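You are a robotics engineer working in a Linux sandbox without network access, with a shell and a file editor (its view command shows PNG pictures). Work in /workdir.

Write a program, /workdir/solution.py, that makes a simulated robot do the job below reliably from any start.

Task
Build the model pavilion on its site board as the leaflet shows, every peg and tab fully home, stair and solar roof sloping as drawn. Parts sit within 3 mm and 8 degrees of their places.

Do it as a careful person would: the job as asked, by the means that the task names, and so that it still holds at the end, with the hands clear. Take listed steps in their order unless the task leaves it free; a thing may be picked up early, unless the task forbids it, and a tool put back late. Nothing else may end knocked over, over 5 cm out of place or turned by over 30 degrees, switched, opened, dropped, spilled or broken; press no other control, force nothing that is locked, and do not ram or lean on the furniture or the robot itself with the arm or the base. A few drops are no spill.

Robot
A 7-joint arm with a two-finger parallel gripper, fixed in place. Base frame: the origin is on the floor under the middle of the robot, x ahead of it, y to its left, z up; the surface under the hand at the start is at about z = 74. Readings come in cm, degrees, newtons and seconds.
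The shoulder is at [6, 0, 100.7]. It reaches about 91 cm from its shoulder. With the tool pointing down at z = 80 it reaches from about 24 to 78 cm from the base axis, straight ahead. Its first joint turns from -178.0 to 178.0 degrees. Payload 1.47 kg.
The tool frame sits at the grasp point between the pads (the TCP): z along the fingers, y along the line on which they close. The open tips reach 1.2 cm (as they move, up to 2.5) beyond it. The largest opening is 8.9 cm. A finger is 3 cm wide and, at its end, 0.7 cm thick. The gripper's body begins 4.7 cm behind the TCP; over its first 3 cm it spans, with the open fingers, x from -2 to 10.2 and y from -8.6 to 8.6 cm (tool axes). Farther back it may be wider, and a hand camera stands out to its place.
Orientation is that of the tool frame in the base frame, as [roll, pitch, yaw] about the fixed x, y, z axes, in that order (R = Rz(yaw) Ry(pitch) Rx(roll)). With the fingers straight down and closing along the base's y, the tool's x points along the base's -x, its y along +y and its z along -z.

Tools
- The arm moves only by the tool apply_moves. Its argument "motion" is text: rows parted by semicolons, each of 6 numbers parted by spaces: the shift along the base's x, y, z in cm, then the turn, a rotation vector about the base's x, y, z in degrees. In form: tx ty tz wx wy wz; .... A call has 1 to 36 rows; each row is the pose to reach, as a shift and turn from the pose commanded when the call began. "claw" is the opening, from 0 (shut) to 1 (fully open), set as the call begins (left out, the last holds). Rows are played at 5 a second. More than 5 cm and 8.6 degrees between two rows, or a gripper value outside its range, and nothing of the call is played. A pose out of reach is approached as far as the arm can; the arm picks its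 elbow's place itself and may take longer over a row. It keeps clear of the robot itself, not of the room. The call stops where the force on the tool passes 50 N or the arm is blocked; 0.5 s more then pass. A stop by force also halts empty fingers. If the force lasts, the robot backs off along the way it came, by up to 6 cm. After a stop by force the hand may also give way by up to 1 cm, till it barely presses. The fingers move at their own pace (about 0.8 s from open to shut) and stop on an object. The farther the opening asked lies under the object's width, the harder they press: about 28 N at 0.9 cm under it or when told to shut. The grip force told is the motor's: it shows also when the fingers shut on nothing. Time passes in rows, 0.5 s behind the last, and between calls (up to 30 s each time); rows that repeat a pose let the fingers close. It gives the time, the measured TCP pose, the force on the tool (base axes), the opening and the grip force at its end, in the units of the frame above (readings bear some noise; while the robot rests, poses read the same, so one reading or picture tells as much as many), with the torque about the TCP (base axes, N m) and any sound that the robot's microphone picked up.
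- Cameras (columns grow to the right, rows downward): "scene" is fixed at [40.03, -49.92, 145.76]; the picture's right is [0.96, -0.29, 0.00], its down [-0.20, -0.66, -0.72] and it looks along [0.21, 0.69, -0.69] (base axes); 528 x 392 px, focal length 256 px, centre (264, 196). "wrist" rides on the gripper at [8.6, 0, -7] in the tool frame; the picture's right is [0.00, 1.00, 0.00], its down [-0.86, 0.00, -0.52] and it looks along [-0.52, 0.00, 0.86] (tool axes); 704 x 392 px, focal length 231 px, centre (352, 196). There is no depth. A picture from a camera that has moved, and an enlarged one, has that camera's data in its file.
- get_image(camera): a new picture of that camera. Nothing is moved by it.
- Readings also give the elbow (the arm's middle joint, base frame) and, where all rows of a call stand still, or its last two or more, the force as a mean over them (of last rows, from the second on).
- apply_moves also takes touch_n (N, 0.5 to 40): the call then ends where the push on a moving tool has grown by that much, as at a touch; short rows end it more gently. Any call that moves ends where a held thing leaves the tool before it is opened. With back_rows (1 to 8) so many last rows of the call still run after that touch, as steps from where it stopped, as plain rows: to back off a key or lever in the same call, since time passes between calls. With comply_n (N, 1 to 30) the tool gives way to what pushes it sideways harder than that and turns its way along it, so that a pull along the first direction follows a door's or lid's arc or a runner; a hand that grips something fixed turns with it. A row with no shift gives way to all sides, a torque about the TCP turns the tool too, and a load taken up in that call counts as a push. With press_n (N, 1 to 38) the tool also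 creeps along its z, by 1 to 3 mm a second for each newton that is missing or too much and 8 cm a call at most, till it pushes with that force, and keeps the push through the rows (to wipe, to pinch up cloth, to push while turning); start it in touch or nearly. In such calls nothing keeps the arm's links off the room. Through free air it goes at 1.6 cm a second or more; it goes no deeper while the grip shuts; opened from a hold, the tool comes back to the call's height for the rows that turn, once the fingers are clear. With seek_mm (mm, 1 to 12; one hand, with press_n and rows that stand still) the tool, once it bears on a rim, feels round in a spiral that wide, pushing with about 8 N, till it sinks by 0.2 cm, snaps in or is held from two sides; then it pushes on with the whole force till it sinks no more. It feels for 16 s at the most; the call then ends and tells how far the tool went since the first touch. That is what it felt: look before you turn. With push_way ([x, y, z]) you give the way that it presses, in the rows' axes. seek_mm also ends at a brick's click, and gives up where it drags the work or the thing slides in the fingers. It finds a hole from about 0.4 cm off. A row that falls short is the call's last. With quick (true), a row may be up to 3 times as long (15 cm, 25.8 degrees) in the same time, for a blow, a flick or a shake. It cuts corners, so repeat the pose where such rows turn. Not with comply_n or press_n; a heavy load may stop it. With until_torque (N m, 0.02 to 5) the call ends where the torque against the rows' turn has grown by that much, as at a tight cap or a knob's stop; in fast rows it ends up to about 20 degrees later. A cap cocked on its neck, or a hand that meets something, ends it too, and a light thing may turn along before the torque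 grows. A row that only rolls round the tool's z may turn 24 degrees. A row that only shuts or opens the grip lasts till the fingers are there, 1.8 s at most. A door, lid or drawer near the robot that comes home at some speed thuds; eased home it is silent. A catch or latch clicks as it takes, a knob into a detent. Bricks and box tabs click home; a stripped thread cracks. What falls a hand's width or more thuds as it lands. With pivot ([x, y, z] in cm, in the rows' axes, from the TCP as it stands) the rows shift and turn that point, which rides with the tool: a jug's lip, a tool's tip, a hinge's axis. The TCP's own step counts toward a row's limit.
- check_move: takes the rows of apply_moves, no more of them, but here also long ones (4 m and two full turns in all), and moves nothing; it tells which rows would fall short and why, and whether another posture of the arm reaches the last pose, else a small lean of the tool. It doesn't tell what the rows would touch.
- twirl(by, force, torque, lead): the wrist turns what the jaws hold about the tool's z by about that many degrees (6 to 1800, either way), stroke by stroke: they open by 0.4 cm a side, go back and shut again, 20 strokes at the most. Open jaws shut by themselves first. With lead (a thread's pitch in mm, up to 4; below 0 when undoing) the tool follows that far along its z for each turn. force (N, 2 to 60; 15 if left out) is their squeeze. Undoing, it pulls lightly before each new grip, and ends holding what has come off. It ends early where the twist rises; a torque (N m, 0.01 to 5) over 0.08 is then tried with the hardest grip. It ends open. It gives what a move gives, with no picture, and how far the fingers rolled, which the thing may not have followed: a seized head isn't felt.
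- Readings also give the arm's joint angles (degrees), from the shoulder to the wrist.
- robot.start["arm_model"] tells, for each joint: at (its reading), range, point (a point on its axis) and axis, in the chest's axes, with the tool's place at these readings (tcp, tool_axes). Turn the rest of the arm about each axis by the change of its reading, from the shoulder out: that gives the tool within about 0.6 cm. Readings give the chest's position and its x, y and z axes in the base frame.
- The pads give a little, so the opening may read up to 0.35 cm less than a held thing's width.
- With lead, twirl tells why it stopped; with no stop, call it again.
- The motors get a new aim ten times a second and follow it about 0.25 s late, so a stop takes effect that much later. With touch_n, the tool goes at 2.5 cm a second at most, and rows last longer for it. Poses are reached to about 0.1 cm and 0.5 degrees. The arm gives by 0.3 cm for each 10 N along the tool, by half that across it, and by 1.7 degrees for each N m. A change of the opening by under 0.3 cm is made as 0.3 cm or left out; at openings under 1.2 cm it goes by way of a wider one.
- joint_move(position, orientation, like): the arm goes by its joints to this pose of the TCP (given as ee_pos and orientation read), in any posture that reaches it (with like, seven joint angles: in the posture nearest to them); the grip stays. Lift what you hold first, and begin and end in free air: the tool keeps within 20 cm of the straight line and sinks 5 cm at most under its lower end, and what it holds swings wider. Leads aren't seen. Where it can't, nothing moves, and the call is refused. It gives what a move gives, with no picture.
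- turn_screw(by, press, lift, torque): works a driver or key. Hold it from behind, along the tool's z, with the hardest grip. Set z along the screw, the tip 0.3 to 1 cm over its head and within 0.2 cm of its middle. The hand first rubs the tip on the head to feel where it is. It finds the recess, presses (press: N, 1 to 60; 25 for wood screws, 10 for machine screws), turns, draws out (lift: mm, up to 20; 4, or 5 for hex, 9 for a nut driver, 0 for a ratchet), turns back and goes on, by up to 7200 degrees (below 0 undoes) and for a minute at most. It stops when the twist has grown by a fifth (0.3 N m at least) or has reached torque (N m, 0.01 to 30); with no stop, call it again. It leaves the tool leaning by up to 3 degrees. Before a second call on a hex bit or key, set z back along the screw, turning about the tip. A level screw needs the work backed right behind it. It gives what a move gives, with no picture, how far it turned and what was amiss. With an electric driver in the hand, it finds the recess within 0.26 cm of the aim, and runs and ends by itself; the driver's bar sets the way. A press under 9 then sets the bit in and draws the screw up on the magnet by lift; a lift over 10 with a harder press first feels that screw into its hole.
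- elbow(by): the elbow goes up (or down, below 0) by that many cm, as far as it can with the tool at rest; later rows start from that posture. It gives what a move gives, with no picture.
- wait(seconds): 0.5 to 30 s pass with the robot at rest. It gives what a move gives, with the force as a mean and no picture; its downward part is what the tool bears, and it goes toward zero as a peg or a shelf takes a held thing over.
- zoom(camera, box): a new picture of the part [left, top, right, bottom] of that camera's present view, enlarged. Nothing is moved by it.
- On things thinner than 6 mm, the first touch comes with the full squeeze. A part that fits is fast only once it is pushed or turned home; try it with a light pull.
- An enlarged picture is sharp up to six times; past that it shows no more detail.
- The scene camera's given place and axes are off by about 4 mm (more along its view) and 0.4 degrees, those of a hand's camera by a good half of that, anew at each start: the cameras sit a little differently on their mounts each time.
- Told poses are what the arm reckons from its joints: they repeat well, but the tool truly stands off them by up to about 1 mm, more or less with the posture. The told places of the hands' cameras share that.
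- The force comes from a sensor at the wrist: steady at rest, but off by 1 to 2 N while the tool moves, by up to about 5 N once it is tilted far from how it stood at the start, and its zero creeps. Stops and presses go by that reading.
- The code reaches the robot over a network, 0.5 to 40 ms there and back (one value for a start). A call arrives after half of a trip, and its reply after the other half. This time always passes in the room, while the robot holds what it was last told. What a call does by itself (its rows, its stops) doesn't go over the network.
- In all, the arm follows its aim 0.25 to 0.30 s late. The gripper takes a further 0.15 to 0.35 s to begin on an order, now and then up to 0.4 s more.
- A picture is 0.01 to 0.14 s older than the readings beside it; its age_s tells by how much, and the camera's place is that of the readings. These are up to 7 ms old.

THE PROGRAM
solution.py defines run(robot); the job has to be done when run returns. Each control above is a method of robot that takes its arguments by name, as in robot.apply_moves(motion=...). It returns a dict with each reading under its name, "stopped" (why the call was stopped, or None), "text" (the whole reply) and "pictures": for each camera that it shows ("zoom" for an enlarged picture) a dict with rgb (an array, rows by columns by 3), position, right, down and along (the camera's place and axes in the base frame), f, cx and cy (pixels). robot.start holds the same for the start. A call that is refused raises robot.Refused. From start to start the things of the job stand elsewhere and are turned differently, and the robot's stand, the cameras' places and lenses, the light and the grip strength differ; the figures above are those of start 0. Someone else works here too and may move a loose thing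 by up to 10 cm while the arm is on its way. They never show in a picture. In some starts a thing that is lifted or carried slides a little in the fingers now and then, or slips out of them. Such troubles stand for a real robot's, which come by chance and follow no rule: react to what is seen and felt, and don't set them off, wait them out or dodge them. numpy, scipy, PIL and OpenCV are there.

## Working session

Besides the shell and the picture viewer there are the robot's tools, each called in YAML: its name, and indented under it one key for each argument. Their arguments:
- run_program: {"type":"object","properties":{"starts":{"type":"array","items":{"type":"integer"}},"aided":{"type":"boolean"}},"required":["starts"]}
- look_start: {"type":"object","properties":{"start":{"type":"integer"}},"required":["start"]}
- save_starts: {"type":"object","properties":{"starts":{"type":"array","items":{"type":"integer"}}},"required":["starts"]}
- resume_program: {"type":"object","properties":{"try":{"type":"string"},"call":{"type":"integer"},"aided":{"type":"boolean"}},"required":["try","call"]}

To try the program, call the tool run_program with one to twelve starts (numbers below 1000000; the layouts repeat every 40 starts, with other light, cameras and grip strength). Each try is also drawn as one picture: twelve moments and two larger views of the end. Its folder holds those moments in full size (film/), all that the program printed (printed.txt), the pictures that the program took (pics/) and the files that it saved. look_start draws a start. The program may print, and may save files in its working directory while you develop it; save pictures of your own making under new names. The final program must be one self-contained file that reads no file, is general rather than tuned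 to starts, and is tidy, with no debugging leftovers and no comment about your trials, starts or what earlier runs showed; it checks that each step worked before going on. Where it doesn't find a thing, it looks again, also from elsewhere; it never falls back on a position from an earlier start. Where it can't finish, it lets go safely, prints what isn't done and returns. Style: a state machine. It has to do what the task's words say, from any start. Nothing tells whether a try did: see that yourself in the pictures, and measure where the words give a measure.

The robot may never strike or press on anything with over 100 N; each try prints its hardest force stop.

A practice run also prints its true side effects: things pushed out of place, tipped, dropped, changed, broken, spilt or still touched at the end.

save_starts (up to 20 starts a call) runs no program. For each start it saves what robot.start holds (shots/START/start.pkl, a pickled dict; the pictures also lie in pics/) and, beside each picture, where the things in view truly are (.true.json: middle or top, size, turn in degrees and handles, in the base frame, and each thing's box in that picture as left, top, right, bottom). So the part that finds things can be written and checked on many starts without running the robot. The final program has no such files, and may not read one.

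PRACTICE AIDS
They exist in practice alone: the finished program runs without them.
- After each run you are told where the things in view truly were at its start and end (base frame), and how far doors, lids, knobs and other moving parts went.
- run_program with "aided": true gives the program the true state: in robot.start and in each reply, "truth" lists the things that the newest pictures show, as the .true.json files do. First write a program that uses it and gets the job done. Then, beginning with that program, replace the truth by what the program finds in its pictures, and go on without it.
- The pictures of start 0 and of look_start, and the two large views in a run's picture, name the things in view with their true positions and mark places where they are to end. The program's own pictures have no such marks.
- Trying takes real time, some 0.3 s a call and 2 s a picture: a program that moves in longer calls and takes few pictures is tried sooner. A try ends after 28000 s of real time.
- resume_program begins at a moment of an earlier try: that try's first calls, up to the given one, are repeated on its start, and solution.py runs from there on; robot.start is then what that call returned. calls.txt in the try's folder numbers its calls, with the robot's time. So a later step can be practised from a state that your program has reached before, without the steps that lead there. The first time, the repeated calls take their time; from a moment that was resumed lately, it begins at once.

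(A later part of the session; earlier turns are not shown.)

```bash
cd /workdir && cat src/c_arm.py src/d_see.py
```

```text
# ---------------------------------------------------------------- the arm
WIDEST = 8.88
ROW_SHIFT, ROW_TURN, ROWS = 4.0, 7.5, 36
DOWN = np.diag([-1.0, 1.0, -1.0])
CAMERA = pose((8.6, 0, -7), np.array([[0, 1, 0], [-0.856, 0, -0.517], [-0.517, 0, 0.856]]).T)


def tip_of(opening):
    """How far the finger tips stand beyond the grasp point."""
    return float(np.interp(opening, (0, 1.28, 2.68, 4.4, 6.68, 8.88), (2.45, 2.53, 2.5, 2.4, 1.95, 1.2)))


@lru_cache(4096)
def hand_blocks(narrow, wide=None):
    """Boxes in the tool's frame that hold the hand at all openings between the two; the pads come first."""
    wide = narrow if wide is None else wide
    inner, outer, far, near = narrow / 2, wide / 2, tip_of(narrow), tip_of(wide)
    finger = [(1.55, inner, outer + 0.7, near - 4, far), (0.9, inner + 0.7, outer + 1.35, near - 4, far - 0.8),
              (1.5, inner + 0.3, outer + 1.9, near - 5.8, far - 3.9),
              (0.7, inner + 1.5, max(outer + 4.3, 5.1), near - 9, far - 5)]
    blocks = [((-x, min(side * y0, side * y1), z0), (x, max(side * y0, side * y1), z1))
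              for x, y0, y1, z0, z1 in finger for side in (1, -1)]
    blocks += [((-2.7, -5.2, -9), (2.7, 5.2, -4.6)), ((-3.9, -5.3, -19), (3.9, 5.3, -9)),
               ((7.3, -1.4, -9.8), (10.8, 1.4, -6.3)), ((3.5, -0.6, -12.5), (7.5, 0.6, -8.5)),
               ((-5.7, -2.5, -11.9), (-3, 2.5, -7.7))]
    return np.array(blocks, float)


def between(T0, T1, shift=ROW_SHIFT, degrees=ROW_TURN):
    """Poses on the straight way from T0 to T1 in steps no longer than these."""
    d = offset(T1, T0)
    n = int(np.ceil(max(np.linalg.norm(d[:3]) / shift, np.degrees(np.linalg.norm(d[3:])) / degrees, 1e-6)))
    return [nudged(T0, d * (i + 1) / n) for i in range(n)]


class Chain:
    """The arm's joints. Postures are solved with the elbow up."""

    def __init__(self, start):
        model, chest = start['arm_model'], np.array(start['chest position'])
        self.zero = np.array(model['at'])
        self.limits = np.array(model['range']) + [3, -3]
        self.points = np.array(model['point']) + chest
        self.axes = np.array([unit(a) for a in model['axis']])
        self.tool = pose(model['tcp'] + chest, np.array(model['tool_axes']).T)
        self.shoulder = self.points[0]

    def forward(self, q):
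        """The tool's pose, and a point and the direction of each joint's axis."""
        R, t, points, axes = np.eye(3), np.zeros(3), [], []
        for point, axis, angle in zip(self.points, self.axes, np.radians(q - self.zero)):
            points.append(R @ point + t)
            axes.append(R @ axis)
            R = R @ cv2.Rodrigues(axis * angle)[0]
            t = points[-1] - R @ point
        return pose(t, R) @ self.tool, np.array(points), np.array(axes)

    def bearing(self, p):
        return np.degrees(np.arctan2(p[1] - self.shoulder[1], p[0] - self.shoulder[0]))

    def solve(self, T, near=None, limited=True):
        """Joint angles that reach T, or None. limited: whether the last joint has to keep off its ends."""
        if near is None:
            bearing = self.bearing(apply(T, (0, 0, -15)))
            near = np.array([bearing, 10, 0, 110, 0, 70, 0.0])
            relative = self.forward(near)[0][:3, :3].T @ T[:3, :3]
            near[6] = yaw_of(relative)
        q = np.array(near, float)
        q[2] = 0
        for _ in range(40):
            now, points, axes = self.forward(q)
            error = offset(T, now) * [1, 1, 1, 20, 20, 20]
            if np.linalg.norm(error) < 0.03:
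                q[6] = wrap(q[6])
                return None if limited and abs(q[6]) > self.limits[6, 1] - 4 else q
            J = np.vstack([np.cross(axes, now[:3, 3] - points).T, 20 * axes.T]) * [1, 1, 0, 1, 1, 1, 1]
            step = np.degrees(J.T @ np.linalg.solve(J @ J.T + 0.5 * np.eye(6), error))
            q += step * min(1, 20 / np.abs(step).max())
            q[:6] = np.clip(q[:6], self.limits[:6, 0], self.limits[:6, 1])
        return None


class Arm:
    """The robot's controls, with poses as matrices.

    Rows count from the commanded pose, which the arm reaches only to the nearest step of about a millimetre.
    So that pose is tracked as the aim, and the readings only correct it by and by.
    """

    def __init__(self, robot):
        self.robot = robot
        self.chain = Chain(robot.start)
        self.reading = robot.start
        self.aim = self.T

    @property
    def T(self):
        R = Rotation.from_euler('xyz', self.reading['orientation'], degrees=True).as_matrix()
        return pose(self.reading['ee_pos'], R)

    @property
    def q(self):
        return np.array(self.reading['joint angles'], float)

    @property
    def opening(self):
        return float(self.reading['width'])

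    @property
    def force(self):
        return np.array(self.reading['contact_force'], float)

    def note(self, reading, aim=None):
        """Takes in a reply; aim: the pose that the call commanded, if it is known."""
        self.reading = reading
        d = np.full(6, np.inf) if aim is None or reading['stopped'] else offset(self.T, aim)
        self.aim = nudged(aim, 0.2 * d) if np.linalg.norm(d[:3]) < 0.25 and np.linalg.norm(d[3:]) < 0.02 else self.T
        return reading['stopped']

    def rows(self, poses):
        shifts = [offset(T, self.aim) for T in poses]
        return '; '.join(' '.join(f'{v:.4f}' for v in np.r_[d[:3], np.degrees(d[3:])]) for d in shifts)

    def follow(self, poses, opening=None, **options):
        """Plays the poses as rows and returns why the arm stopped early, or None."""
        if opening is not None:
            options['claw'] = float(np.clip(opening / WIDEST, 0, 1))
        while poses:
            turned = np.cumsum([np.linalg.norm(offset(b, a)[3:]) for a, b in zip([self.aim] + poses, poses)])
            n = min(ROWS, int((turned < 2.9).sum()))
            if self.note(self.robot.apply_moves(motion=self.rows(poses[:n]), **options), poses[n - 1]):
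                return self.reading['stopped']
            poses = poses[n:]
        return None

    def line(self, T, step=ROW_SHIFT, rest=0, **options):
        return self.follow(between(self.aim, T, step) + [T] * rest, **options)

    def grip(self, opening, rows=1):
        return self.follow([self.aim] * rows, opening)

    def swing(self, T, q):
        """Goes by the joints to T in the posture q; False if the robot refuses."""
        angles = Rotation.from_matrix(T[:3, :3]).as_euler('xyz', degrees=True)
        try:
            self.note(self.robot.joint_move(position=T[:3, 3].tolist(), orientation=angles.tolist(), like=q.tolist()))
        except self.robot.Refused:
            return False
        return True

# ---------------------------------------------------------------- pictures
TABLE_RGB = np.array([180.0, 160.0, 125.0])
WARM = (-70, 150)
COLOURS = {     # ranges of hue, saturation and value, once the picture is balanced on the table
    'table': [((26, 52), (0.22, 0.48), (0.35, 2))],
    'cream': [((25, 70), (0.11, 0.27), (0.58, 2))],
    'white': [(WARM, (-1, 0.21), (0.55, 2))],
    'paper': [(WARM, (-1, 0.19), (0.5, 2))],
    'grey': [(WARM, (-1, 0.17), (0.3, 0.68)), (WARM, (-1, 0.3), (0.12, 0.5))],
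    'dark': [(WARM, (-1, 0.22), (0.1, 0.5))],
    'red': [((-20, 9), (0.5, 2), (0.15, 2))],
    'orange': [((9, 27), (0.6, 2), (0.2, 2))],
    'brown': [((15, 42), (0.4, 0.8), (0.1, 0.52))],
    'gold': [((29, 52), (0.52, 2), (0.25, 2))],
    'yellow': [((30, 55), (0.56, 2), (0.25, 2))],
    'green': [((65, 150), (0.28, 2), (0.1, 2))],
    'teal': [((150, 200), (0.2, 2), (0.12, 2))],
    'blue': [((200, 275), (0.09, 2), (0.12, 2))],
}
SOFTNESS = (5.0, 0.06, 0.08)
SWELL = 0.02    # by about this much a thing may look larger or smaller all round than its model


@dataclass(eq=False)
class Thing:
    """A thing at a pose. edges: how many points of its edges the last fit looked for; support: the share it found."""
    kind: Kind
    T: np.ndarray
    support: float = 0.0
    edges: float = 0.0

    @property
    def middle(self):
        return apply(self.T, self.kind.shape.middle)


def hsv_of(rgb):
    hsv = cv2.cvtColor(rgb.astype(np.float32) / 255, cv2.COLOR_RGB2HSV)
    hsv[..., 0] = np.where(hsv[..., 1] < 0.09, 40, wrap(hsv[..., 0] - 120) + 120)
    return hsv


def likeness(hsv, colour):
    """From 0 to 1: how well each pixel suits the colour."""
    inside = [np.minimum.reduce([np.minimum(hsv[..., i] - low, high - hsv[..., i]) / SOFTNESS[i]
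                                 for i, (low, high) in enumerate(ranges)]) for ranges in COLOURS[colour]]
    return np.clip(np.maximum.reduce(inside) + 0.5, 0, 1).astype(np.float32)


def faces_of(thing, eye):
    """The thing's coloured patches in the order of painting: the colour and points that span each."""
    shape, local = thing.kind.shape, apply(inv(thing.T), eye)
    solids = sorted(shape.solids, key=lambda s: -np.linalg.norm(np.clip(local, s.points.min(0), s.points.max(0)) - local))
    patches = []
    for solid in solids:
        patches.append((solid.colour, solid.points, True))
        patches += [(colour, outline, False) for colour, outline, normal in shape.marks_on[solid]
                    if normal @ (local - outline[0]) > 0]
    return [(colour, apply(thing.T, points), convex) for colour, points, convex in patches]


def paint(thing, eye, project, size):
    """A picture of the thing in which each pixel holds its colour's number in the thing's palette, from 1."""
    canvas = np.zeros(size[::-1], np.uint8)
    for colour, points, convex in faces_of(thing, eye):
        corners = np.clip((project(points) - 0.5) * 8, -1e6, 1e6).astype(np.int32)
        cv2.fillPoly(canvas, [cv2.convexHull(corners) if convex else corners], thing.kind.shape.palette.index(colour) + 1, shift=3)
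    return canvas


def grown(mask, by):
    return cv2.dilate(mask.astype(np.uint8), cv2.getStructuringElement(cv2.MORPH_ELLIPSE, (2 * by + 1,) * 2)) > 0


def camera_of(raw):
    return pose(raw['position'], Rotation.from_matrix(np.c_[raw['right'], raw['down'], raw['along']]).as_matrix())


class Picture:
    """A picture of the hand's camera. mount: the camera's true pose in the frame that the robot tells for it."""

    def __init__(self, raw, tool, opening, mount):
        self.told = camera_of(raw)
        self.T = self.told @ mount
        self.f, self.centre = raw['f'], np.array([raw['cx'], raw['cy']])
        self.rgb = np.asarray(raw['rgb'], np.float32)
        self.size = self.rgb.shape[1::-1]
        self.tool, self.opening = tool, opening
        self.maps = {}

    def remounted(self, mount):
        other = copy.copy(self)
        other.T = self.told @ mount
        other.maps = {colour: m for colour, m in self.maps.items() if colour in COLOURS}
        return other

    @property
    def eye(self):
        return self.T[:3, 3]

    def project(self, points, camera=None):
        local = apply(inv(self.T if camera is None else camera), points)
        return self.f * local[..., :2] / np.maximum(local[..., 2:], 0.3) + self.centre

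    def shows(self, points, border=0):
        uv = self.project(points)
        return ((uv > border) & (uv < np.array(self.size) - border)).all(-1)

    def scale(self, point):
        """Pixels to a cm at that point."""
        return self.f / max((point - self.eye) @ self.T[:3, 2], 1.0)

    def cast(self, uv, z):
        """Where the pixel's ray meets that height."""
        ray = self.T[:3, :3] @ np.r_[(np.asarray(uv) - self.centre) / self.f, 1]
        return self.eye + ray * (z - self.eye[2]) / min(ray[2], -0.05)

    def flatten(self, image, corner, cell, size):
        """The image as it falls on a level grid with that first corner, cell and size."""
        grid = corner + np.insert(np.dstack(np.meshgrid(*map(np.arange, size))) + 0.5, 2, 0, axis=2) * cell
        uv = (self.project(grid) - 0.5).astype(np.float32)
        return cv2.remap(image, uv[..., 0], uv[..., 1], cv2.INTER_LINEAR)

    @cached_property
    def fingers(self):
        return [Solid('black', apply(self.tool, box(*block.T))) for block in hand_blocks(self.opening)[:9]]

    @cached_property
    def unhidden(self):
        """The pixels that the hand leaves free."""
        canvas = np.zeros(self.size[::-1], np.uint8)
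        for solid in self.fingers:
            cv2.fillConvexPoly(canvas, cv2.convexHull(self.project(solid.points).astype(np.int32)), 1)
        return ~grown(canvas, int(self.f / 50))

    @cached_property
    def hsv(self):
        rgb = cv2.GaussianBlur(self.rgb, (0, 0), 0.8)
        sample = rgb[::4, ::4]
        wood = sample[likeness(hsv_of(sample), 'table') > 0.6]
        if len(wood) > sample[..., 0].size / 25:
            rgb = rgb * TABLE_RGB / np.median(wood, 0)
        return hsv_of(rgb)

    def map(self, colour):
        if colour not in self.maps:
            self.maps[colour] = likeness(self.hsv, colour) if colour in COLOURS else np.zeros(self.size[::-1], np.float32)
        return self.maps[colour]

    @cached_property
    def tones(self):
        """The picture on a scale that shows dark edges as well as bright ones."""
        return np.sqrt(self.rgb + 10) * 16

    def explained(self, thing):
        """The pixels that the thing accounts for."""
        key = (thing.kind, thing.T.tobytes())
        if key not in self.maps:
            taken = np.zeros(self.size[::-1], bool)
            if self.shows(apply(thing.T, thing.kind.shape.cloud)).any():
                canvas = paint(thing, self.eye, self.project, self.size)
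                slack = int(np.clip(0.3 * self.scale(thing.middle), 2, 8))
                for number, colour in enumerate(thing.kind.shape.palette, 1):
                    area = grown(canvas == number, slack)
                    taken |= area if colour in ('paper', 'hole') else area & grown(self.map(colour) > 0.3, 1)
            self.maps[key] = np.packbits(taken)
        return np.unpackbits(self.maps[key], count=self.rgb[..., 0].size).reshape(self.size[::-1]) > 0


def mosaic(whole, quarters):
    """One picture of twice the size from enlarged quarters, each brought to the whole picture's exposure."""
    h, w = whole['rgb'].shape[:2]
    parts = [whole['rgb'][y:y + h // 2, x:x + w // 2] for y in (0, h // 2) for x in (0, w // 2)]
    tiles = [cv2.resize(q['rgb'], (w, h)) * (part.mean((0, 1)) / q['rgb'].mean((0, 1))) for q, part in zip(quarters, parts)]
    rgb = np.vstack([np.hstack(tiles[:2]), np.hstack(tiles[2:])])
    return dict(whole, rgb=rgb, f=2 * whole['f'], cx=2 * whole['cx'], cy=2 * whole['cy'])


# ---------------------------------------------------------------- fitting edges
class Trace:
    """The edges that a thing should show in a picture, and the picture's contrast across each of them."""

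    def __init__(self, thing, picture, others, reach):
        samples = thing.kind.shape.outline(apply(inv(thing.T), picture.eye)) @ thing.T[:3, :3].T
        points = samples[:, 0] + thing.T[:3, 3]
        keep = picture.shows(points, 6)
        for solid in picture.fingers:
            keep &= ~solid.hides(points, picture.eye, 0.06)
        for other in others:
            keep[keep] = ~other.kind.shape.hides(apply(inv(other.T), points[keep]), apply(inv(other.T), picture.eye), -0.08)
        self.picture, self.points = picture, points[keep]
        self.outward = 0.7 * (samples[keep, 2] + samples[keep, 3])
        self.scale = picture.scale(thing.middle)
        self.uv = picture.project(self.points)
        edges = np.linalg.norm(samples[keep, 1], axis=1)
        along = picture.project(self.points + 0.01 * samples[keep, 1] / edges[:, None]) - self.uv
        length = np.linalg.norm(along, axis=1) + 1e-9
        along /= length[:, None]
        self.weight = np.minimum(length / (0.01 * self.scale), 1)
        self.trust = self.weight * np.minimum(np.sqrt(8 * thing.kind.shape.spacing / edges), 1)   # a long edge errs as one
        self.across = along[:, ::-1] * [-1, 1]
        self.step = max(0.5, self.scale / 80)
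        n = int(np.clip(reach * self.scale / self.step, 6, 120)) + 4
        self.shifts = np.arange(-n, n + 1) * self.step
        self.contrast = np.zeros((len(self.points), len(self.shifts)))
        if len(self.points):
            line = self.uv[:, None] + self.across[:, None] * self.shifts[:, None] - 0.5
            strips = [(line + along[:, None] * self.step * k).astype(np.float32) for k in (-3, 0, 3)]
            tones = sum(cv2.remap(picture.tones, s[..., 0], s[..., 1], cv2.INTER_LINEAR, None, cv2.BORDER_REPLICATE)
                        for s in strips) / 3
            self.contrast = 2 * np.linalg.norm(gaussian_filter1d(tones, 1.8, axis=1, order=1), axis=2)

    def slopes(self, frame):
        """Pixels by which each edge moves for small shifts and turns of the thing in that frame, and as it swells."""
        arms = self.points - frame[:3, 3]
        moves = [np.broadcast_to(a, arms.shape) for a in frame[:3, :3].T] + [np.cross(a, arms) for a in frame[:3, :3].T]
        return np.stack([((self.picture.project(self.points + 1e-3 * m) - self.uv) * self.across).sum(1) / 1e-3
                         for m in moves + [self.outward]], 1)

    def peaks(self):
        """Where the contrast peaks, how clearly: from 0 to 1."""
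        c = self.contrast
        return np.where((c >= np.roll(c, 1, 1)) & (c > np.roll(c, -1, 1)), np.clip((c - 1.2) / (c + 3), 0, 1), 0)

    def nearest(self, width):
        """For each edge: the shift in pixels to the clearest peak within about that many cm, and its clearness."""
        peaks = self.peaks()
        near = np.exp(-0.5 * (self.shifts / max(width * self.scale, 1.2)) ** 2)
        rows = np.arange(len(peaks))
        k = np.clip((peaks * near).argmax(1), 1, len(self.shifts) - 2)
        before, top, after = (self.contrast[rows, k + i] for i in (-1, 0, 1))
        fine = np.clip(0.5 * (before - after) / np.minimum(before - 2 * top + after, -1e-9), -1, 1)
        return self.shifts[k] + fine * self.step, peaks[rows, k]

    @property
    def tolerance(self):
        return max(0.7, 0.025 * self.scale)


def moved(T, frame, d):
    return frame @ nudged(np.eye(4), d) @ inv(frame) @ T


def hunt(traces, frame, spread, centre):
    """The small move that lays most edges on peaks, by a random search that narrows down."""
    rng = np.random.default_rng(0)
    slopes = [t.slopes(frame)[:, :6] / t.step for t in traces]
    peaks = [t.peaks() * t.trust[:, None] for t in traces]
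    mean, cover = np.zeros(6), np.diag(spread ** 2)
    for round_ in range(7):
        tries = np.vstack([mean, rng.multivariate_normal(mean, cover, 400)])
        score = np.zeros(len(tries))
        for trace, J, peak in zip(traces, slopes, peaks):
            scatter = np.sqrt(np.mean(np.einsum('ni,ij,nj->n', J, cover, J)))
            blur = max(0.3 * scatter, trace.tolerance / trace.step)
            ridge = gaussian_filter1d(maximum_filter1d(peak, int(1.5 * blur) * 2 + 1, axis=1), 0.6 * blur, axis=1)
            index = np.clip(np.rint(J @ tries.T).astype(int) + peak.shape[1] // 2, 0, peak.shape[1] - 1)
            score += np.take_along_axis(ridge, index, 1).sum(0)
        score = score / sum(t.trust.sum() for t in traces) - 0.004 * (((tries - centre) / spread) ** 2).sum(1)
        best = tries[np.argsort(-score)[:24]]
        mean, cover = best[:8].mean(0), 1.2 * np.cov(best.T) + np.diag(spread ** 2) * 0.05 / 2 ** round_
    return mean


def fit(thing, pictures, others, spread, frame=None):
    """A copy of the thing with its pose fitted to the edges in the pictures.

    spread: how far off the pose may be, in cm along and degrees about the axes of the frame.
    """
    frame = pose(thing.middle) if frame is None else frame
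    spread = np.r_[spread[:3], np.radians(spread[3:])]
    reach = 2.5 * max(spread[:3].max(), spread[3:].max() * thing.kind.shape.radius)
    others = [o for o in others if o is not thing]
    d = np.zeros(6)
    for width in (None, None, 0.08, 0.05, 0.04):
        now = Thing(thing.kind, moved(thing.T, frame, d))
        here = shifted(frame, frame[:3, :3] @ d[:3])
        traces = [Trace(now, p, others, 3 * width if width else reach) for p in pictures]
        traces = [t for t in traces if len(t.points) > 8]
        if not traces:
            return Thing(thing.kind, thing.T)
        if width is None:
            d += hunt(traces, here, spread, -d)
            continue
        J = np.vstack([t.slopes(here) / t.tolerance for t in traces])
        found = [t.nearest(width) for t in traces]
        error = np.concatenate([shift / t.tolerance for t, (shift, _) in zip(traces, found)])
        trust = np.concatenate([t.trust for t in traces])
        clear = np.concatenate([np.minimum(2 * clearness, 1) for _, clearness in found])
        step, prior = np.zeros(7), np.r_[spread, SWELL] ** -2
        for _ in range(8):
            w = 0.5 * trust * clear / (1 + (error - J @ step) ** 2 / 2) ** 2
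            step = np.linalg.solve(J.T @ (J * w[:, None]) + np.diag(prior), J.T @ (w * error) - np.r_[d, 0] * prior)
        d += step[:6]
    weight = np.concatenate([t.weight for t in traces])
    support = np.average(clear * (np.abs(error - J @ step) < 1.5), weights=weight)
    return Thing(thing.kind, moved(thing.T, frame, d), float(support), float(weight.sum()))
```

```bash
cd /workdir && cat src/e_find.py src/f_plan.py
```

```text
# ---------------------------------------------------------------- finding things
LIKELY, SURE = 0.9, 1.35     # merits of a find: its share of fitting colour plus its share of fitting edges


def loaded(rack, places):
    """A rack and the parts at these places in it, as one kind."""
    solids = [(s.colour, s.points) for s in rack.shape.solids]
    solids += [(s.colour, apply(T, s.points)) for kind, T in places for s in kind.shape.solids]
    return Kind(rack.name, Shape(solids, rack.shape.marks, 0.4), rack.colour)


def dropped(points, eye, z):
    """Where the lines from the eye through the points meet that height."""
    return eye + (points - eye) * (z - eye[2]) / np.minimum(points[:, 2:] - eye[2], -0.5)


def loose_spread(kind, shift=0.3):
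    """How far a pose that came from colours alone may be off."""
    lean = 0.5 if kind.shape.radius > 7 else 4.0
    return np.array([shift, shift, 0.15, lean, lean, min(8.0, 30 / kind.shape.radius)])


class Table:
    """The table's top: its height and its outline as far as it was seen."""

    def __init__(self, z, pictures, corner):
        self.z = z
        wood = np.max([p.flatten(p.map('table') * p.unhidden, np.r_[corner, z], 1.0, (240, 240)) for p in pictures], 0)
        wood = cv2.morphologyEx((wood > 0.6).astype(np.uint8), cv2.MORPH_OPEN, np.ones((3, 3)))
        wood = cv2.morphologyEx(cv2.morphologyEx(wood, cv2.MORPH_CLOSE, np.ones((5, 5))), cv2.MORPH_OPEN, np.ones((6, 6)))
        patches = sorted(cv2.findContours(wood, cv2.RETR_EXTERNAL, cv2.CHAIN_APPROX_SIMPLE)[0], key=cv2.contourArea)
        large = [p for p in patches if cv2.contourArea(p) > 0.3 * cv2.contourArea(patches[-1])]
        self.outline = (cv2.convexHull(np.vstack(large))[:, 0] + 0.5 + corner).astype(np.float32)

    def inside(self, point):
        """How far the point lies inside the outline."""
        return cv2.pointPolygonTest(self.outline, (float(point[0]), float(point[1])), True)

    def covers(self, picture):
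        """The pixels that show the top or things before it."""
        rim = np.vstack([along_edge(a, b, 3) for a, b in zip(self.outline, np.roll(self.outline, 1, 0))] + [self.outline])
        rim = np.insert(rim, 2, self.z, axis=1)
        ahead = apply(inv(picture.T), rim)[:, 2] > 1
        canvas = np.zeros(picture.size[::-1], np.uint8)
        cv2.fillConvexPoly(canvas, cv2.convexHull(picture.project(rim[ahead]).astype(np.int32)), 1)
        return canvas > 0


class Finder:
    """Looks in some pictures for things that the known ones don't account for."""

    def __init__(self, pictures, table, known):
        self.pictures, self.table, self.known = pictures, table, list(known)
        self.seen = {p: p.unhidden & table.covers(p) for p in pictures}
        self.open = {p: ~np.logical_or.reduce([~self.seen[p]] + [p.explained(t) for t in known]) for p in pictures}

    def ground(self, point):
        """The height of the table, or of a flat thing on it, at that point."""
        z = self.table.z
        for thing in self.known:
            low, high = thing.kind.shape.blocks[0]
            local = apply(inv(thing.T), point)
            if (high - low)[:2].min() > 8 > (high - low)[2] and (local[:2] > low[:2]).all() and (local[:2] < high[:2]).all():
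                z = max(z, apply(thing.T, (local[0], local[1], high[2]))[2])
        return z

    def spots(self, kind):
        """Places where patches of the kind's colour lie, the likeliest first."""
        extent = np.sort(np.ptp(kind.shape.points, axis=0))
        z = self.table.z + min(extent[1] / 2, np.ptp(kind.shape.points[:, 2]) / 2)
        found = []
        for picture in self.pictures:
            patch = ((picture.map(kind.colour) > 0.5) & self.open[picture]).astype(np.uint8)
            width = max(2, int(0.25 * picture.f / (picture.eye[2] - z)))
            patch = cv2.morphologyEx(patch, cv2.MORPH_CLOSE, np.ones((width, width)))
            patch = cv2.morphologyEx(patch, cv2.MORPH_OPEN, np.ones((width + 1, width + 1)))
            _, _, stats, centres = cv2.connectedComponentsWithStats(patch)
            for area, centre in zip(stats[1:, cv2.CC_STAT_AREA], centres[1:]):
                spot = picture.cast(centre, z)
                share = area / picture.scale(spot) ** 2 / (extent[1] * extent[2] * 0.7)
                if 0.08 < share < 8 and self.table.inside(spot) > -2:
                    found.append((min(share, 1 / share), spot))
        spots, near = [], 0.5 * kind.shape.radius + 1
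        votes = [sum(v for v, other in found if np.linalg.norm(spot - other) < near) + vote for vote, spot in found]
        for i in np.argsort(votes)[::-1]:
            if all(np.linalg.norm(found[i][1] - other) > near for other in spots):
                spots.append(found[i][1])
        return spots

    def match(self, things, spot, slide):
        """Slides each thing by up to that far to where its colours fit best: (gain, share that fits, thing)."""
        kind = things[0].kind
        palette, cell = kind.shape.palette, kind.shape.radius / 18
        inner, slide = 30, int(slide / cell)
        outer = 2 * (inner + slide)
        corner = spot - np.array([1, 1, 0]) * outer / 2 * cell
        views = []
        showing = [p for p in self.pictures if p.shows(spot, -kind.shape.radius * p.scale(spot) / 2)]
        for picture in sorted(showing, key=lambda p: np.linalg.norm(p.eye - spot))[:4]:
            maps = {c: picture.flatten(picture.map(c), corner, cell, (outer, outer)) for c in palette + [kind.colour]}
            seen, unclaimed = (picture.flatten(m[picture].astype(np.uint8), corner, cell, (outer, outer)).astype(np.float32)
                               for m in (self.seen, self.open))
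            mine = np.max(list(maps.values()), 0)
            layers = [np.clip((4 * maps[c] + 2 * mine) / 3 - 1, -1 if c == kind.colour else -0.25, 1) * (c in COLOURS)
                      for c in palette] + [-maps[kind.colour]]
            views.append((picture.eye, [layer * unclaimed for layer in layers] + [seen]))
        found = []
        for thing in things if views else ():
            gain, area, whole = 0, 0, 1
            for eye, layers in views:
                canvas = paint(thing, eye, lambda p: (dropped(p, eye, spot[2]) - spot)[:, :2] / cell + inner, (2 * inner,) * 2)
                masks = [canvas == n + 1 for n in range(len(palette))] + [grown(canvas, 4) & (canvas == 0), canvas > 0]
                sums = [cv2.matchTemplate(layer, mask.astype(np.float32), cv2.TM_CCORR) for layer, mask in zip(layers, masks)]
                gain, area, whole = gain + sum(sums[:-1]), area + sums[-1], max(whole, masks[-1].sum())
            row, column = np.unravel_index(np.argmax(gain), gain.shape)
            slid = Thing(kind, shifted(thing.T, np.array([column - slide, row - slide, 0]) * cell))
            found.append((float(gain[row, column]), float(gain[row, column] / max(area[row, column], 0.5 * whole)), slid))
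        return sorted(found, key=lambda f: -f[0])

    def merit(self, thing):
        """How well a fitted thing suits the pictures."""
        return thing.support + sum(share for _, share, _ in self.match([thing], thing.middle, 0))

    def guesses(self, kind, spot):
        """The kind resting at the spot in every way."""
        step = 15 if kind.shape.radius < 7 else 7.5
        for R, _ in kind.rests[:1] if kind.shape.radius > 12 else kind.rests:
            period = 360 if abs(R[2, 2]) < 0.999 else 360 / kind.turns if kind.turns else 1
            for yaw in np.arange(0, period, step):
                yield Thing(kind, kind.resting(turn(Z, yaw) @ R, *spot[:2], self.ground(spot)))

    def possible(self, thing):
        """Whether the thing is on the table and takes no known thing's room."""
        shape = thing.kind.shape
        inner = apply(thing.T, shape.middle + 0.7 * (shape.cloud - shape.middle))
        taken = np.zeros(len(inner), bool)
        for other in self.known:
            for solid in other.kind.shape.solids:
                taken |= solid.depth(apply(inv(other.T), inner)) > 0.1
        return self.table.inside(thing.middle) > 0 and taken.mean() < 0.12

    def at(self, kind, spot):
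        """The best thing of that kind near the spot and its merit."""
        guesses = self.match(list(self.guesses(kind, spot)), spot, 0.7 * kind.shape.radius + 1.2)
        tried, fitted = [], []
        for gain, share, guess in guesses:
            if len(tried) == 6 or share < 0.1 or gain < 0.7 * guesses[0][0]:
                break
            if self.possible(guess) and all(apart(kind, guess.T, T)[1] > 25 for T in tried):
                tried.append(guess.T)
                fitted.append(fit(guess, self.pictures, self.known, loose_spread(kind)))
        if not fitted:
            return None, 0.0
        most = max(t.edges for t in fitted) + 1
        rated = [(self.merit(t), t) for t in fitted]
        merit, thing = max(rated, key=lambda r: r[0] + (r[1].support - 0.4) * r[1].edges / most + 0.08 * (tilt_of(r[1].T) < 20))
        return thing, merit

    def find(self, kind, near=None, within=np.inf):
        """The best thing of that kind and its merit."""
        spots = [s for s in self.spots(kind) if near is None or np.linalg.norm((s - near)[:2]) < within]
        best = None, 0.0
        for spot in spots[:6]:
            best = max(best, self.at(kind, spot), key=lambda found: found[1])
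            if best[1] > SURE:
                break
        return best


def find_leaflet(pictures, table, shoulder):
    """The leaflet: a pale sheet that stands on the table and faces the robot."""
    sheet = np.array([(x, 11.8 * up, 27.2 * up) for x in np.linspace(-20, 20, 11) for up in (0.03, 0.1, 0.3, 0.55, 0.8)])
    beside = np.array([(x, -1.5, 0) for x in np.linspace(-20, 20, 11)]
                      + [(x, 11.8 * up, 27.2 * up) for x in (-22.5, 22.5) for up in np.linspace(0, 0.5, 6)])
    layers = {p: ((p.map('paper') - 2 * p.map('table') + 0.3) * p.unhidden, (p.map('table') - p.map('paper')) * p.unhidden)
              for p in pictures}

    def scores(places):
        c, s = np.cos(np.radians(places[:, 2:])), np.sin(np.radians(places[:, 2:]))
        total = 0
        for i, probes in enumerate((sheet, beside)):
            x, y, z = probes.T
            points = np.dstack([places[:, :1] + c * x - s * y, places[:, 1:2] + s * x + c * y, table.z + z + 0 * c])
            for picture in pictures:
                uv = picture.project(points).astype(np.float32)
                total = total + cv2.remap(layers[picture][i], uv[..., 0], uv[..., 1], cv2.INTER_NEAREST).mean(1)
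        return total

    low, high = table.outline.min(0), table.outline.max(0)
    places = np.array([(x, y, np.degrees(np.arctan2(y - shoulder[1], x - shoulder[0])) - 90 + aside)
                       for x in np.arange(low[0], high[0], 2.5) for y in np.arange(low[1], high[1], 2.5)
                       if table.inside((x, y)) > 0 for aside in range(-70, 71, 10)])
    rng = np.random.default_rng(0)
    for scatter in (1.0, 0.6, 0.3, 0.1):
        rated = np.concatenate([scores(chunk) for chunk in np.array_split(places, len(places) // 4000 + 1)])
        best = places[np.argsort(-rated)[:20]]
        places = np.repeat(best, 60, 0) + rng.normal(size=(1200, 3)) * [1.5, 1.5, 5] * scatter
    return rated.max(), Thing(LEAFLET, level(*best[0, :2], table.z, best[0, 2]))

# ---------------------------------------------------------------- keeping clear
CORNERS = np.array(list(itertools.product((0, 1), repeat=3)))


class Room:
    """The things to keep clear of."""

    def __init__(self, ground, things):
        self.ground = ground
        self.points = np.vstack([apply(t.T, t.kind.shape.cloud) for t in things])
        solids = [(t.T, s) for t in things for s in t.kind.shape.solids if len(s.planes) < 30 and s.hull.volume > 8]
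        self.planes = np.reshape([np.resize(s.planes, (30, 4)) @ inv(T) for T, s in solids], (-1, 30, 4))
        self.bounds = np.reshape([(apply(T, s.points).min(0), apply(T, s.points).max(0)) for T, s in solids], (-1, 2, 3))

    def nearness(self, points, limit):
        """The least distance of the points from the table and from the large solids, up to the limit."""
        near = (self.bounds[:, 0] < points.max(0) + limit).all(1) & (self.bounds[:, 1] > points.min(0) - limit).all(1)
        planes = self.planes[near]
        distances = (planes[..., :3] @ points.T + planes[..., 3:]).max(1)
        return min(distances.min(initial=limit), points[:, 2].min() - self.ground)

    def gap(self, T, blocks, limit=2.0):
        """The least distance of boxes in the frame T from all things, up to the limit."""
        gap = self.nearness(apply(T, blocks[:, CORNERS, np.arange(3)].reshape(-1, 3)), limit)
        if gap < 0:
            return gap
        local = apply(inv(T), self.points)
        local = local[((local > blocks[:, 0].min(0) - limit) & (local < blocks[:, 1].max(0) + limit)).all(1)]
        outside = np.maximum(np.maximum(blocks[:, None, 0] - local, local - blocks[:, None, 1]), 0)
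        return min(gap, np.sqrt((outside ** 2).sum(2).min(initial=limit ** 2)))

    def arm_gap(self, chain, q):
        """The same for the wrist and the forearm, taken as a string of balls."""
        T, joints, _ = chain.forward(q)
        balls = np.vstack([apply(T, [(0, 0, -20), (0, 0, -27)]), np.linspace(joints[5], joints[3], 6)])
        return self.nearness(balls, 12.0) - 7.0


def route(room, chain, start, goal, hand, load=None, lowest=6.5, margin=1.3):
    """Poses from start to goal: up, round the robot over all that is in the way, and down. None if there is no way.

    load: the pose in the tool's frame and the boxes of what the hand carries.
    """
    q0, q1 = chain.solve(start, limited=False), chain.solve(goal)
    if q0 is None or q1 is None:
        return None
    a, b = (np.array([np.linalg.norm((T[:3, 3] - chain.shoulder)[:2]), chain.bearing(T[:3, 3]), T[2, 3]]) for T in (start, goal))
    length = np.hypot(b[0] - a[0], np.radians(b[1] - a[1]) * max(a[0], b[0]))
    shares = np.linspace(0, 1, int(max(length / 2, np.abs(q1 - q0)[4:].max() / 6, 1)) + 2)
    postures = [q0 + s * (q1 - q0) for s in shares]
    turns = [start[:3, :3]] + [chain.forward(q)[0][:3, :3] for q in postures[1:-1]] + [goal[:3, :3]]
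    bodies = [(np.eye(4), hand)] + ([] if load is None else [load])

    def clear(T, far):
        low = min(apply(T @ H, blocks[:, CORNERS, np.arange(3)].reshape(-1, 3))[:, 2].min() for H, blocks in bodies)
        return (low > room.ground + lowest or not far) and all(room.gap(T @ H, blocks) > margin for H, blocks in bodies)

    for pull in (0, 6, 14, 24):
        path = []
        for s, R in zip(shares, turns):
            r, bearing, z = a + s * (b - a)
            r = max(r - pull * min(1, 3 * s, 3 * (1 - s)), min(r, 30))
            T = pose(np.r_[chain.shoulder[:2] + r * turn(Z, bearing)[:2, 0], z], R)
            while T[2, 3] < room.ground + 45 and not clear(T, min(s, 1 - s) * length > 4):
                T = shifted(T, Z)
            path.append(T)
        heights = maximum_filter1d([T[2, 3] for T in path], 3)
        heights = np.minimum(np.maximum.accumulate(heights), np.maximum.accumulate(heights[::-1])[::-1])
        path = [shifted(T, Z * (z - T[2, 3])) for T, z in zip(path, heights)]
        solved = [chain.solve(T, q, limited=False) for T, q in zip(path[::2], postures[::2])]
        if heights.max() < max(a[2], b[2], room.ground + 28) + 1 and all(
                q is not None and room.arm_gap(chain, q) > 0.5 for q in solved):
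            return path
    return None


# ---------------------------------------------------------------- grasps
HOVER = 6.5     # how far over a grasp the hand stops to look
STEEPEST = 68   # the tool's largest lean


@dataclass(eq=False)
class Grasp:
    G: np.ndarray       # the tool's pose in the part's frame
    width: float
    cost: float


@dataclass(eq=False)
class Hold:
    """A grasp on a part at some pose: which of the part's like poses it is for, and how wide the fingers may open."""
    grasp: Grasp
    T: np.ndarray
    play: float
    cost: float

    @property
    def tool(self):
        return self.T @ self.grasp.G


@lru_cache(None)
def grasps_of(kind):
    """Ways to take the kind between the pads, rated by the patch that they touch."""
    found = []
    for axis, corners, bias in kind.grips:
        low, high = corners.min(0), corners.max(0)
        width, centre = (high - low)[axis], (low + high) / 2
        grid = [[centre[i]] if i == axis else np.linspace(low[i], high[i], int((high - low)[i] / 0.1) + 1) for i in range(3)]
        face = np.array(list(itertools.product(*grid)))
        for side, angle in itertools.product((1, -1), range(0, 360, 15)):
            y = side * np.eye(3)[axis]
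            z = turn(y, angle) @ (X if axis == 2 else -Z)
            R = np.c_[np.cross(y, z), y, z]
            local = (face - centre) @ R
            for aside, depth in itertools.product((0, -0.5, 0.5, -1, 1, -1.5, 1.5, -2.5, 2.5), (0.35, 0.5, 0.75, 1.0, 1.4, 1.9, 2.5)):
                under = local[np.abs(local[:, 0] - aside) < 1.45]
                if len(under) < 4:
                    continue
                tip = under[:, 2].min() + depth
                patch = under[under[:, 2] < tip + 0.01]
                if len(patch) < 4 or depth > np.ptp(patch[:, 2]) + 0.6:
                    continue
                lever = np.linalg.norm((centre + R @ patch.mean(0))[:2])
                size = np.sqrt(patch.var(0).sum())
                cost = (bias + 0.3 / min(size, 1.0) + 0.4 / min(np.ptp(patch[:, 2]) + 0.1, 1.9) + 0.3 * lever
                        + 0.35 * abs(aside - patch[:, 0].mean()))
                found.append(Grasp(pose(centre + R @ (aside, 0, tip - tip_of(width)), R), width, cost))
    return found


class Planner:
    """Chooses grasps that suit both where a part is and where it is to go."""

    def __init__(self, chain, room):
        self.chain, self.room = chain, room
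        self.postures = {}

    def posture_cost(self, tool):
        """How awkward the pose is for the arm, at the work and over it."""
        key = (tool[:3].round(1) * [1, 1, 1, 0.1]).round(1).tobytes()
        if key not in self.postures:
            outward = unit((tool[:3, 3] - self.chain.shoulder) * [1, 1, 0])
            q, cost = None, 0.0
            for by in (-1.5 * outward, 1.5 * outward + 11 * Z):
                q = self.chain.solve(shifted(tool, by), q)
                if q is None or self.room.arm_gap(self.chain, q) < 1:
                    cost = np.inf
                    break
                cost += (0.25 * (q[6] / 120) ** 2 + max(abs(q[6]) - 150, 0) / 8 + max(45 - q[3], q[3] - 165, 0) / 20
                         + max(20 - abs(q[5]), 0) / 15 + max(abs(q[4]) - 60, 0) / 40)
            self.postures[key] = cost
        return self.postures[key]

    def hold(self, kind, T, grasp, budget=np.inf):
        """The best way to have the hand in that grasp on the part at T, or None."""
        best = None
        for like in self.like_poses(kind, T):
            tool = like @ grasp.G
            lean = angle_between(tool[:3, 2], -Z)
            cost = (lean / 30) ** 2 + (tool[2, 1] / 0.3) ** 2
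            if lean > STEEPEST or cost >= budget or self.room.gap(tool, hand_blocks(grasp.width)[:2], 0.2) < 0.1:
                continue
            cost += self.posture_cost(tool)
            for play in (1.3, 0.9, 0.6) if cost < budget else ():
                blocks = hand_blocks(grasp.width - 0.1, min(grasp.width + play, WIDEST))
                tips, gap = self.room.gap(tool, blocks[:2]), self.room.gap(tool, blocks[2:], 1.2)
                for up in (0.7, 2, 3.5, 5, 7) if min(tips, gap) > 0.1 else ():
                    gap = min(gap, self.room.gap(shifted(tool, up * Z), blocks, 1.2))
                total = cost + 1.3 - play + 1.5 * max(0.4 - tips, 0) + 2.5 * max(0.7 - gap, 0)
                if tips > 0.1 and gap > 0.15 and total < budget:
                    best, budget = Hold(grasp, like, play, total), total
                if gap > 0.7:
                    break
        return best

    @staticmethod
    def like_poses(kind, T):
        """The poses that are the same as T; a round part that lies is rolled so that its y is level."""
        if not kind.turns and abs(T[2, 2]) < 0.99:
            y = unit(np.cross(Z, T[:3, 2]))
            T = pose(T[:3, 3], np.c_[np.cross(y, T[:3, 2]), y, T[:3, 2]])
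        return [T @ S for S in kind.symmetries]

    def transfer(self, kind, source, target, budget=np.inf, barred=()):
        """The best pair of holds with one grasp on the part at both poses, or None."""
        grasps = [g for g in grasps_of(kind) if g not in barred]
        ways = np.array([g.G[:3, 2] for g in grasps])
        least = np.array([g.cost for g in grasps])
        for T in (source, target):
            down = np.max([-(ways @ like[2, :3]) for like in self.like_poses(kind, T)], 0)
            lean = np.degrees(np.arccos(np.clip(down, -1, 1)))
            least += np.where(lean > STEEPEST, np.inf, (lean / 30) ** 2)
        best, itself = None, Room(-np.inf, [Thing(kind, np.eye(4))])
        for i in np.argsort(least):
            if least[i] >= budget:
                break
            if itself.gap(grasps[i].G, hand_blocks(grasps[i].width + 0.4, grasps[i].width + 1.3), 0.2) < 0.09:
                continue
            take = self.hold(kind, source, grasps[i], budget - grasps[i].cost)
            put = take and self.hold(kind, target, grasps[i], budget - grasps[i].cost - take.cost)
            if put:
                best, budget = (take, put), grasps[i].cost + take.cost + put.cost - 0.05
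        return best
```

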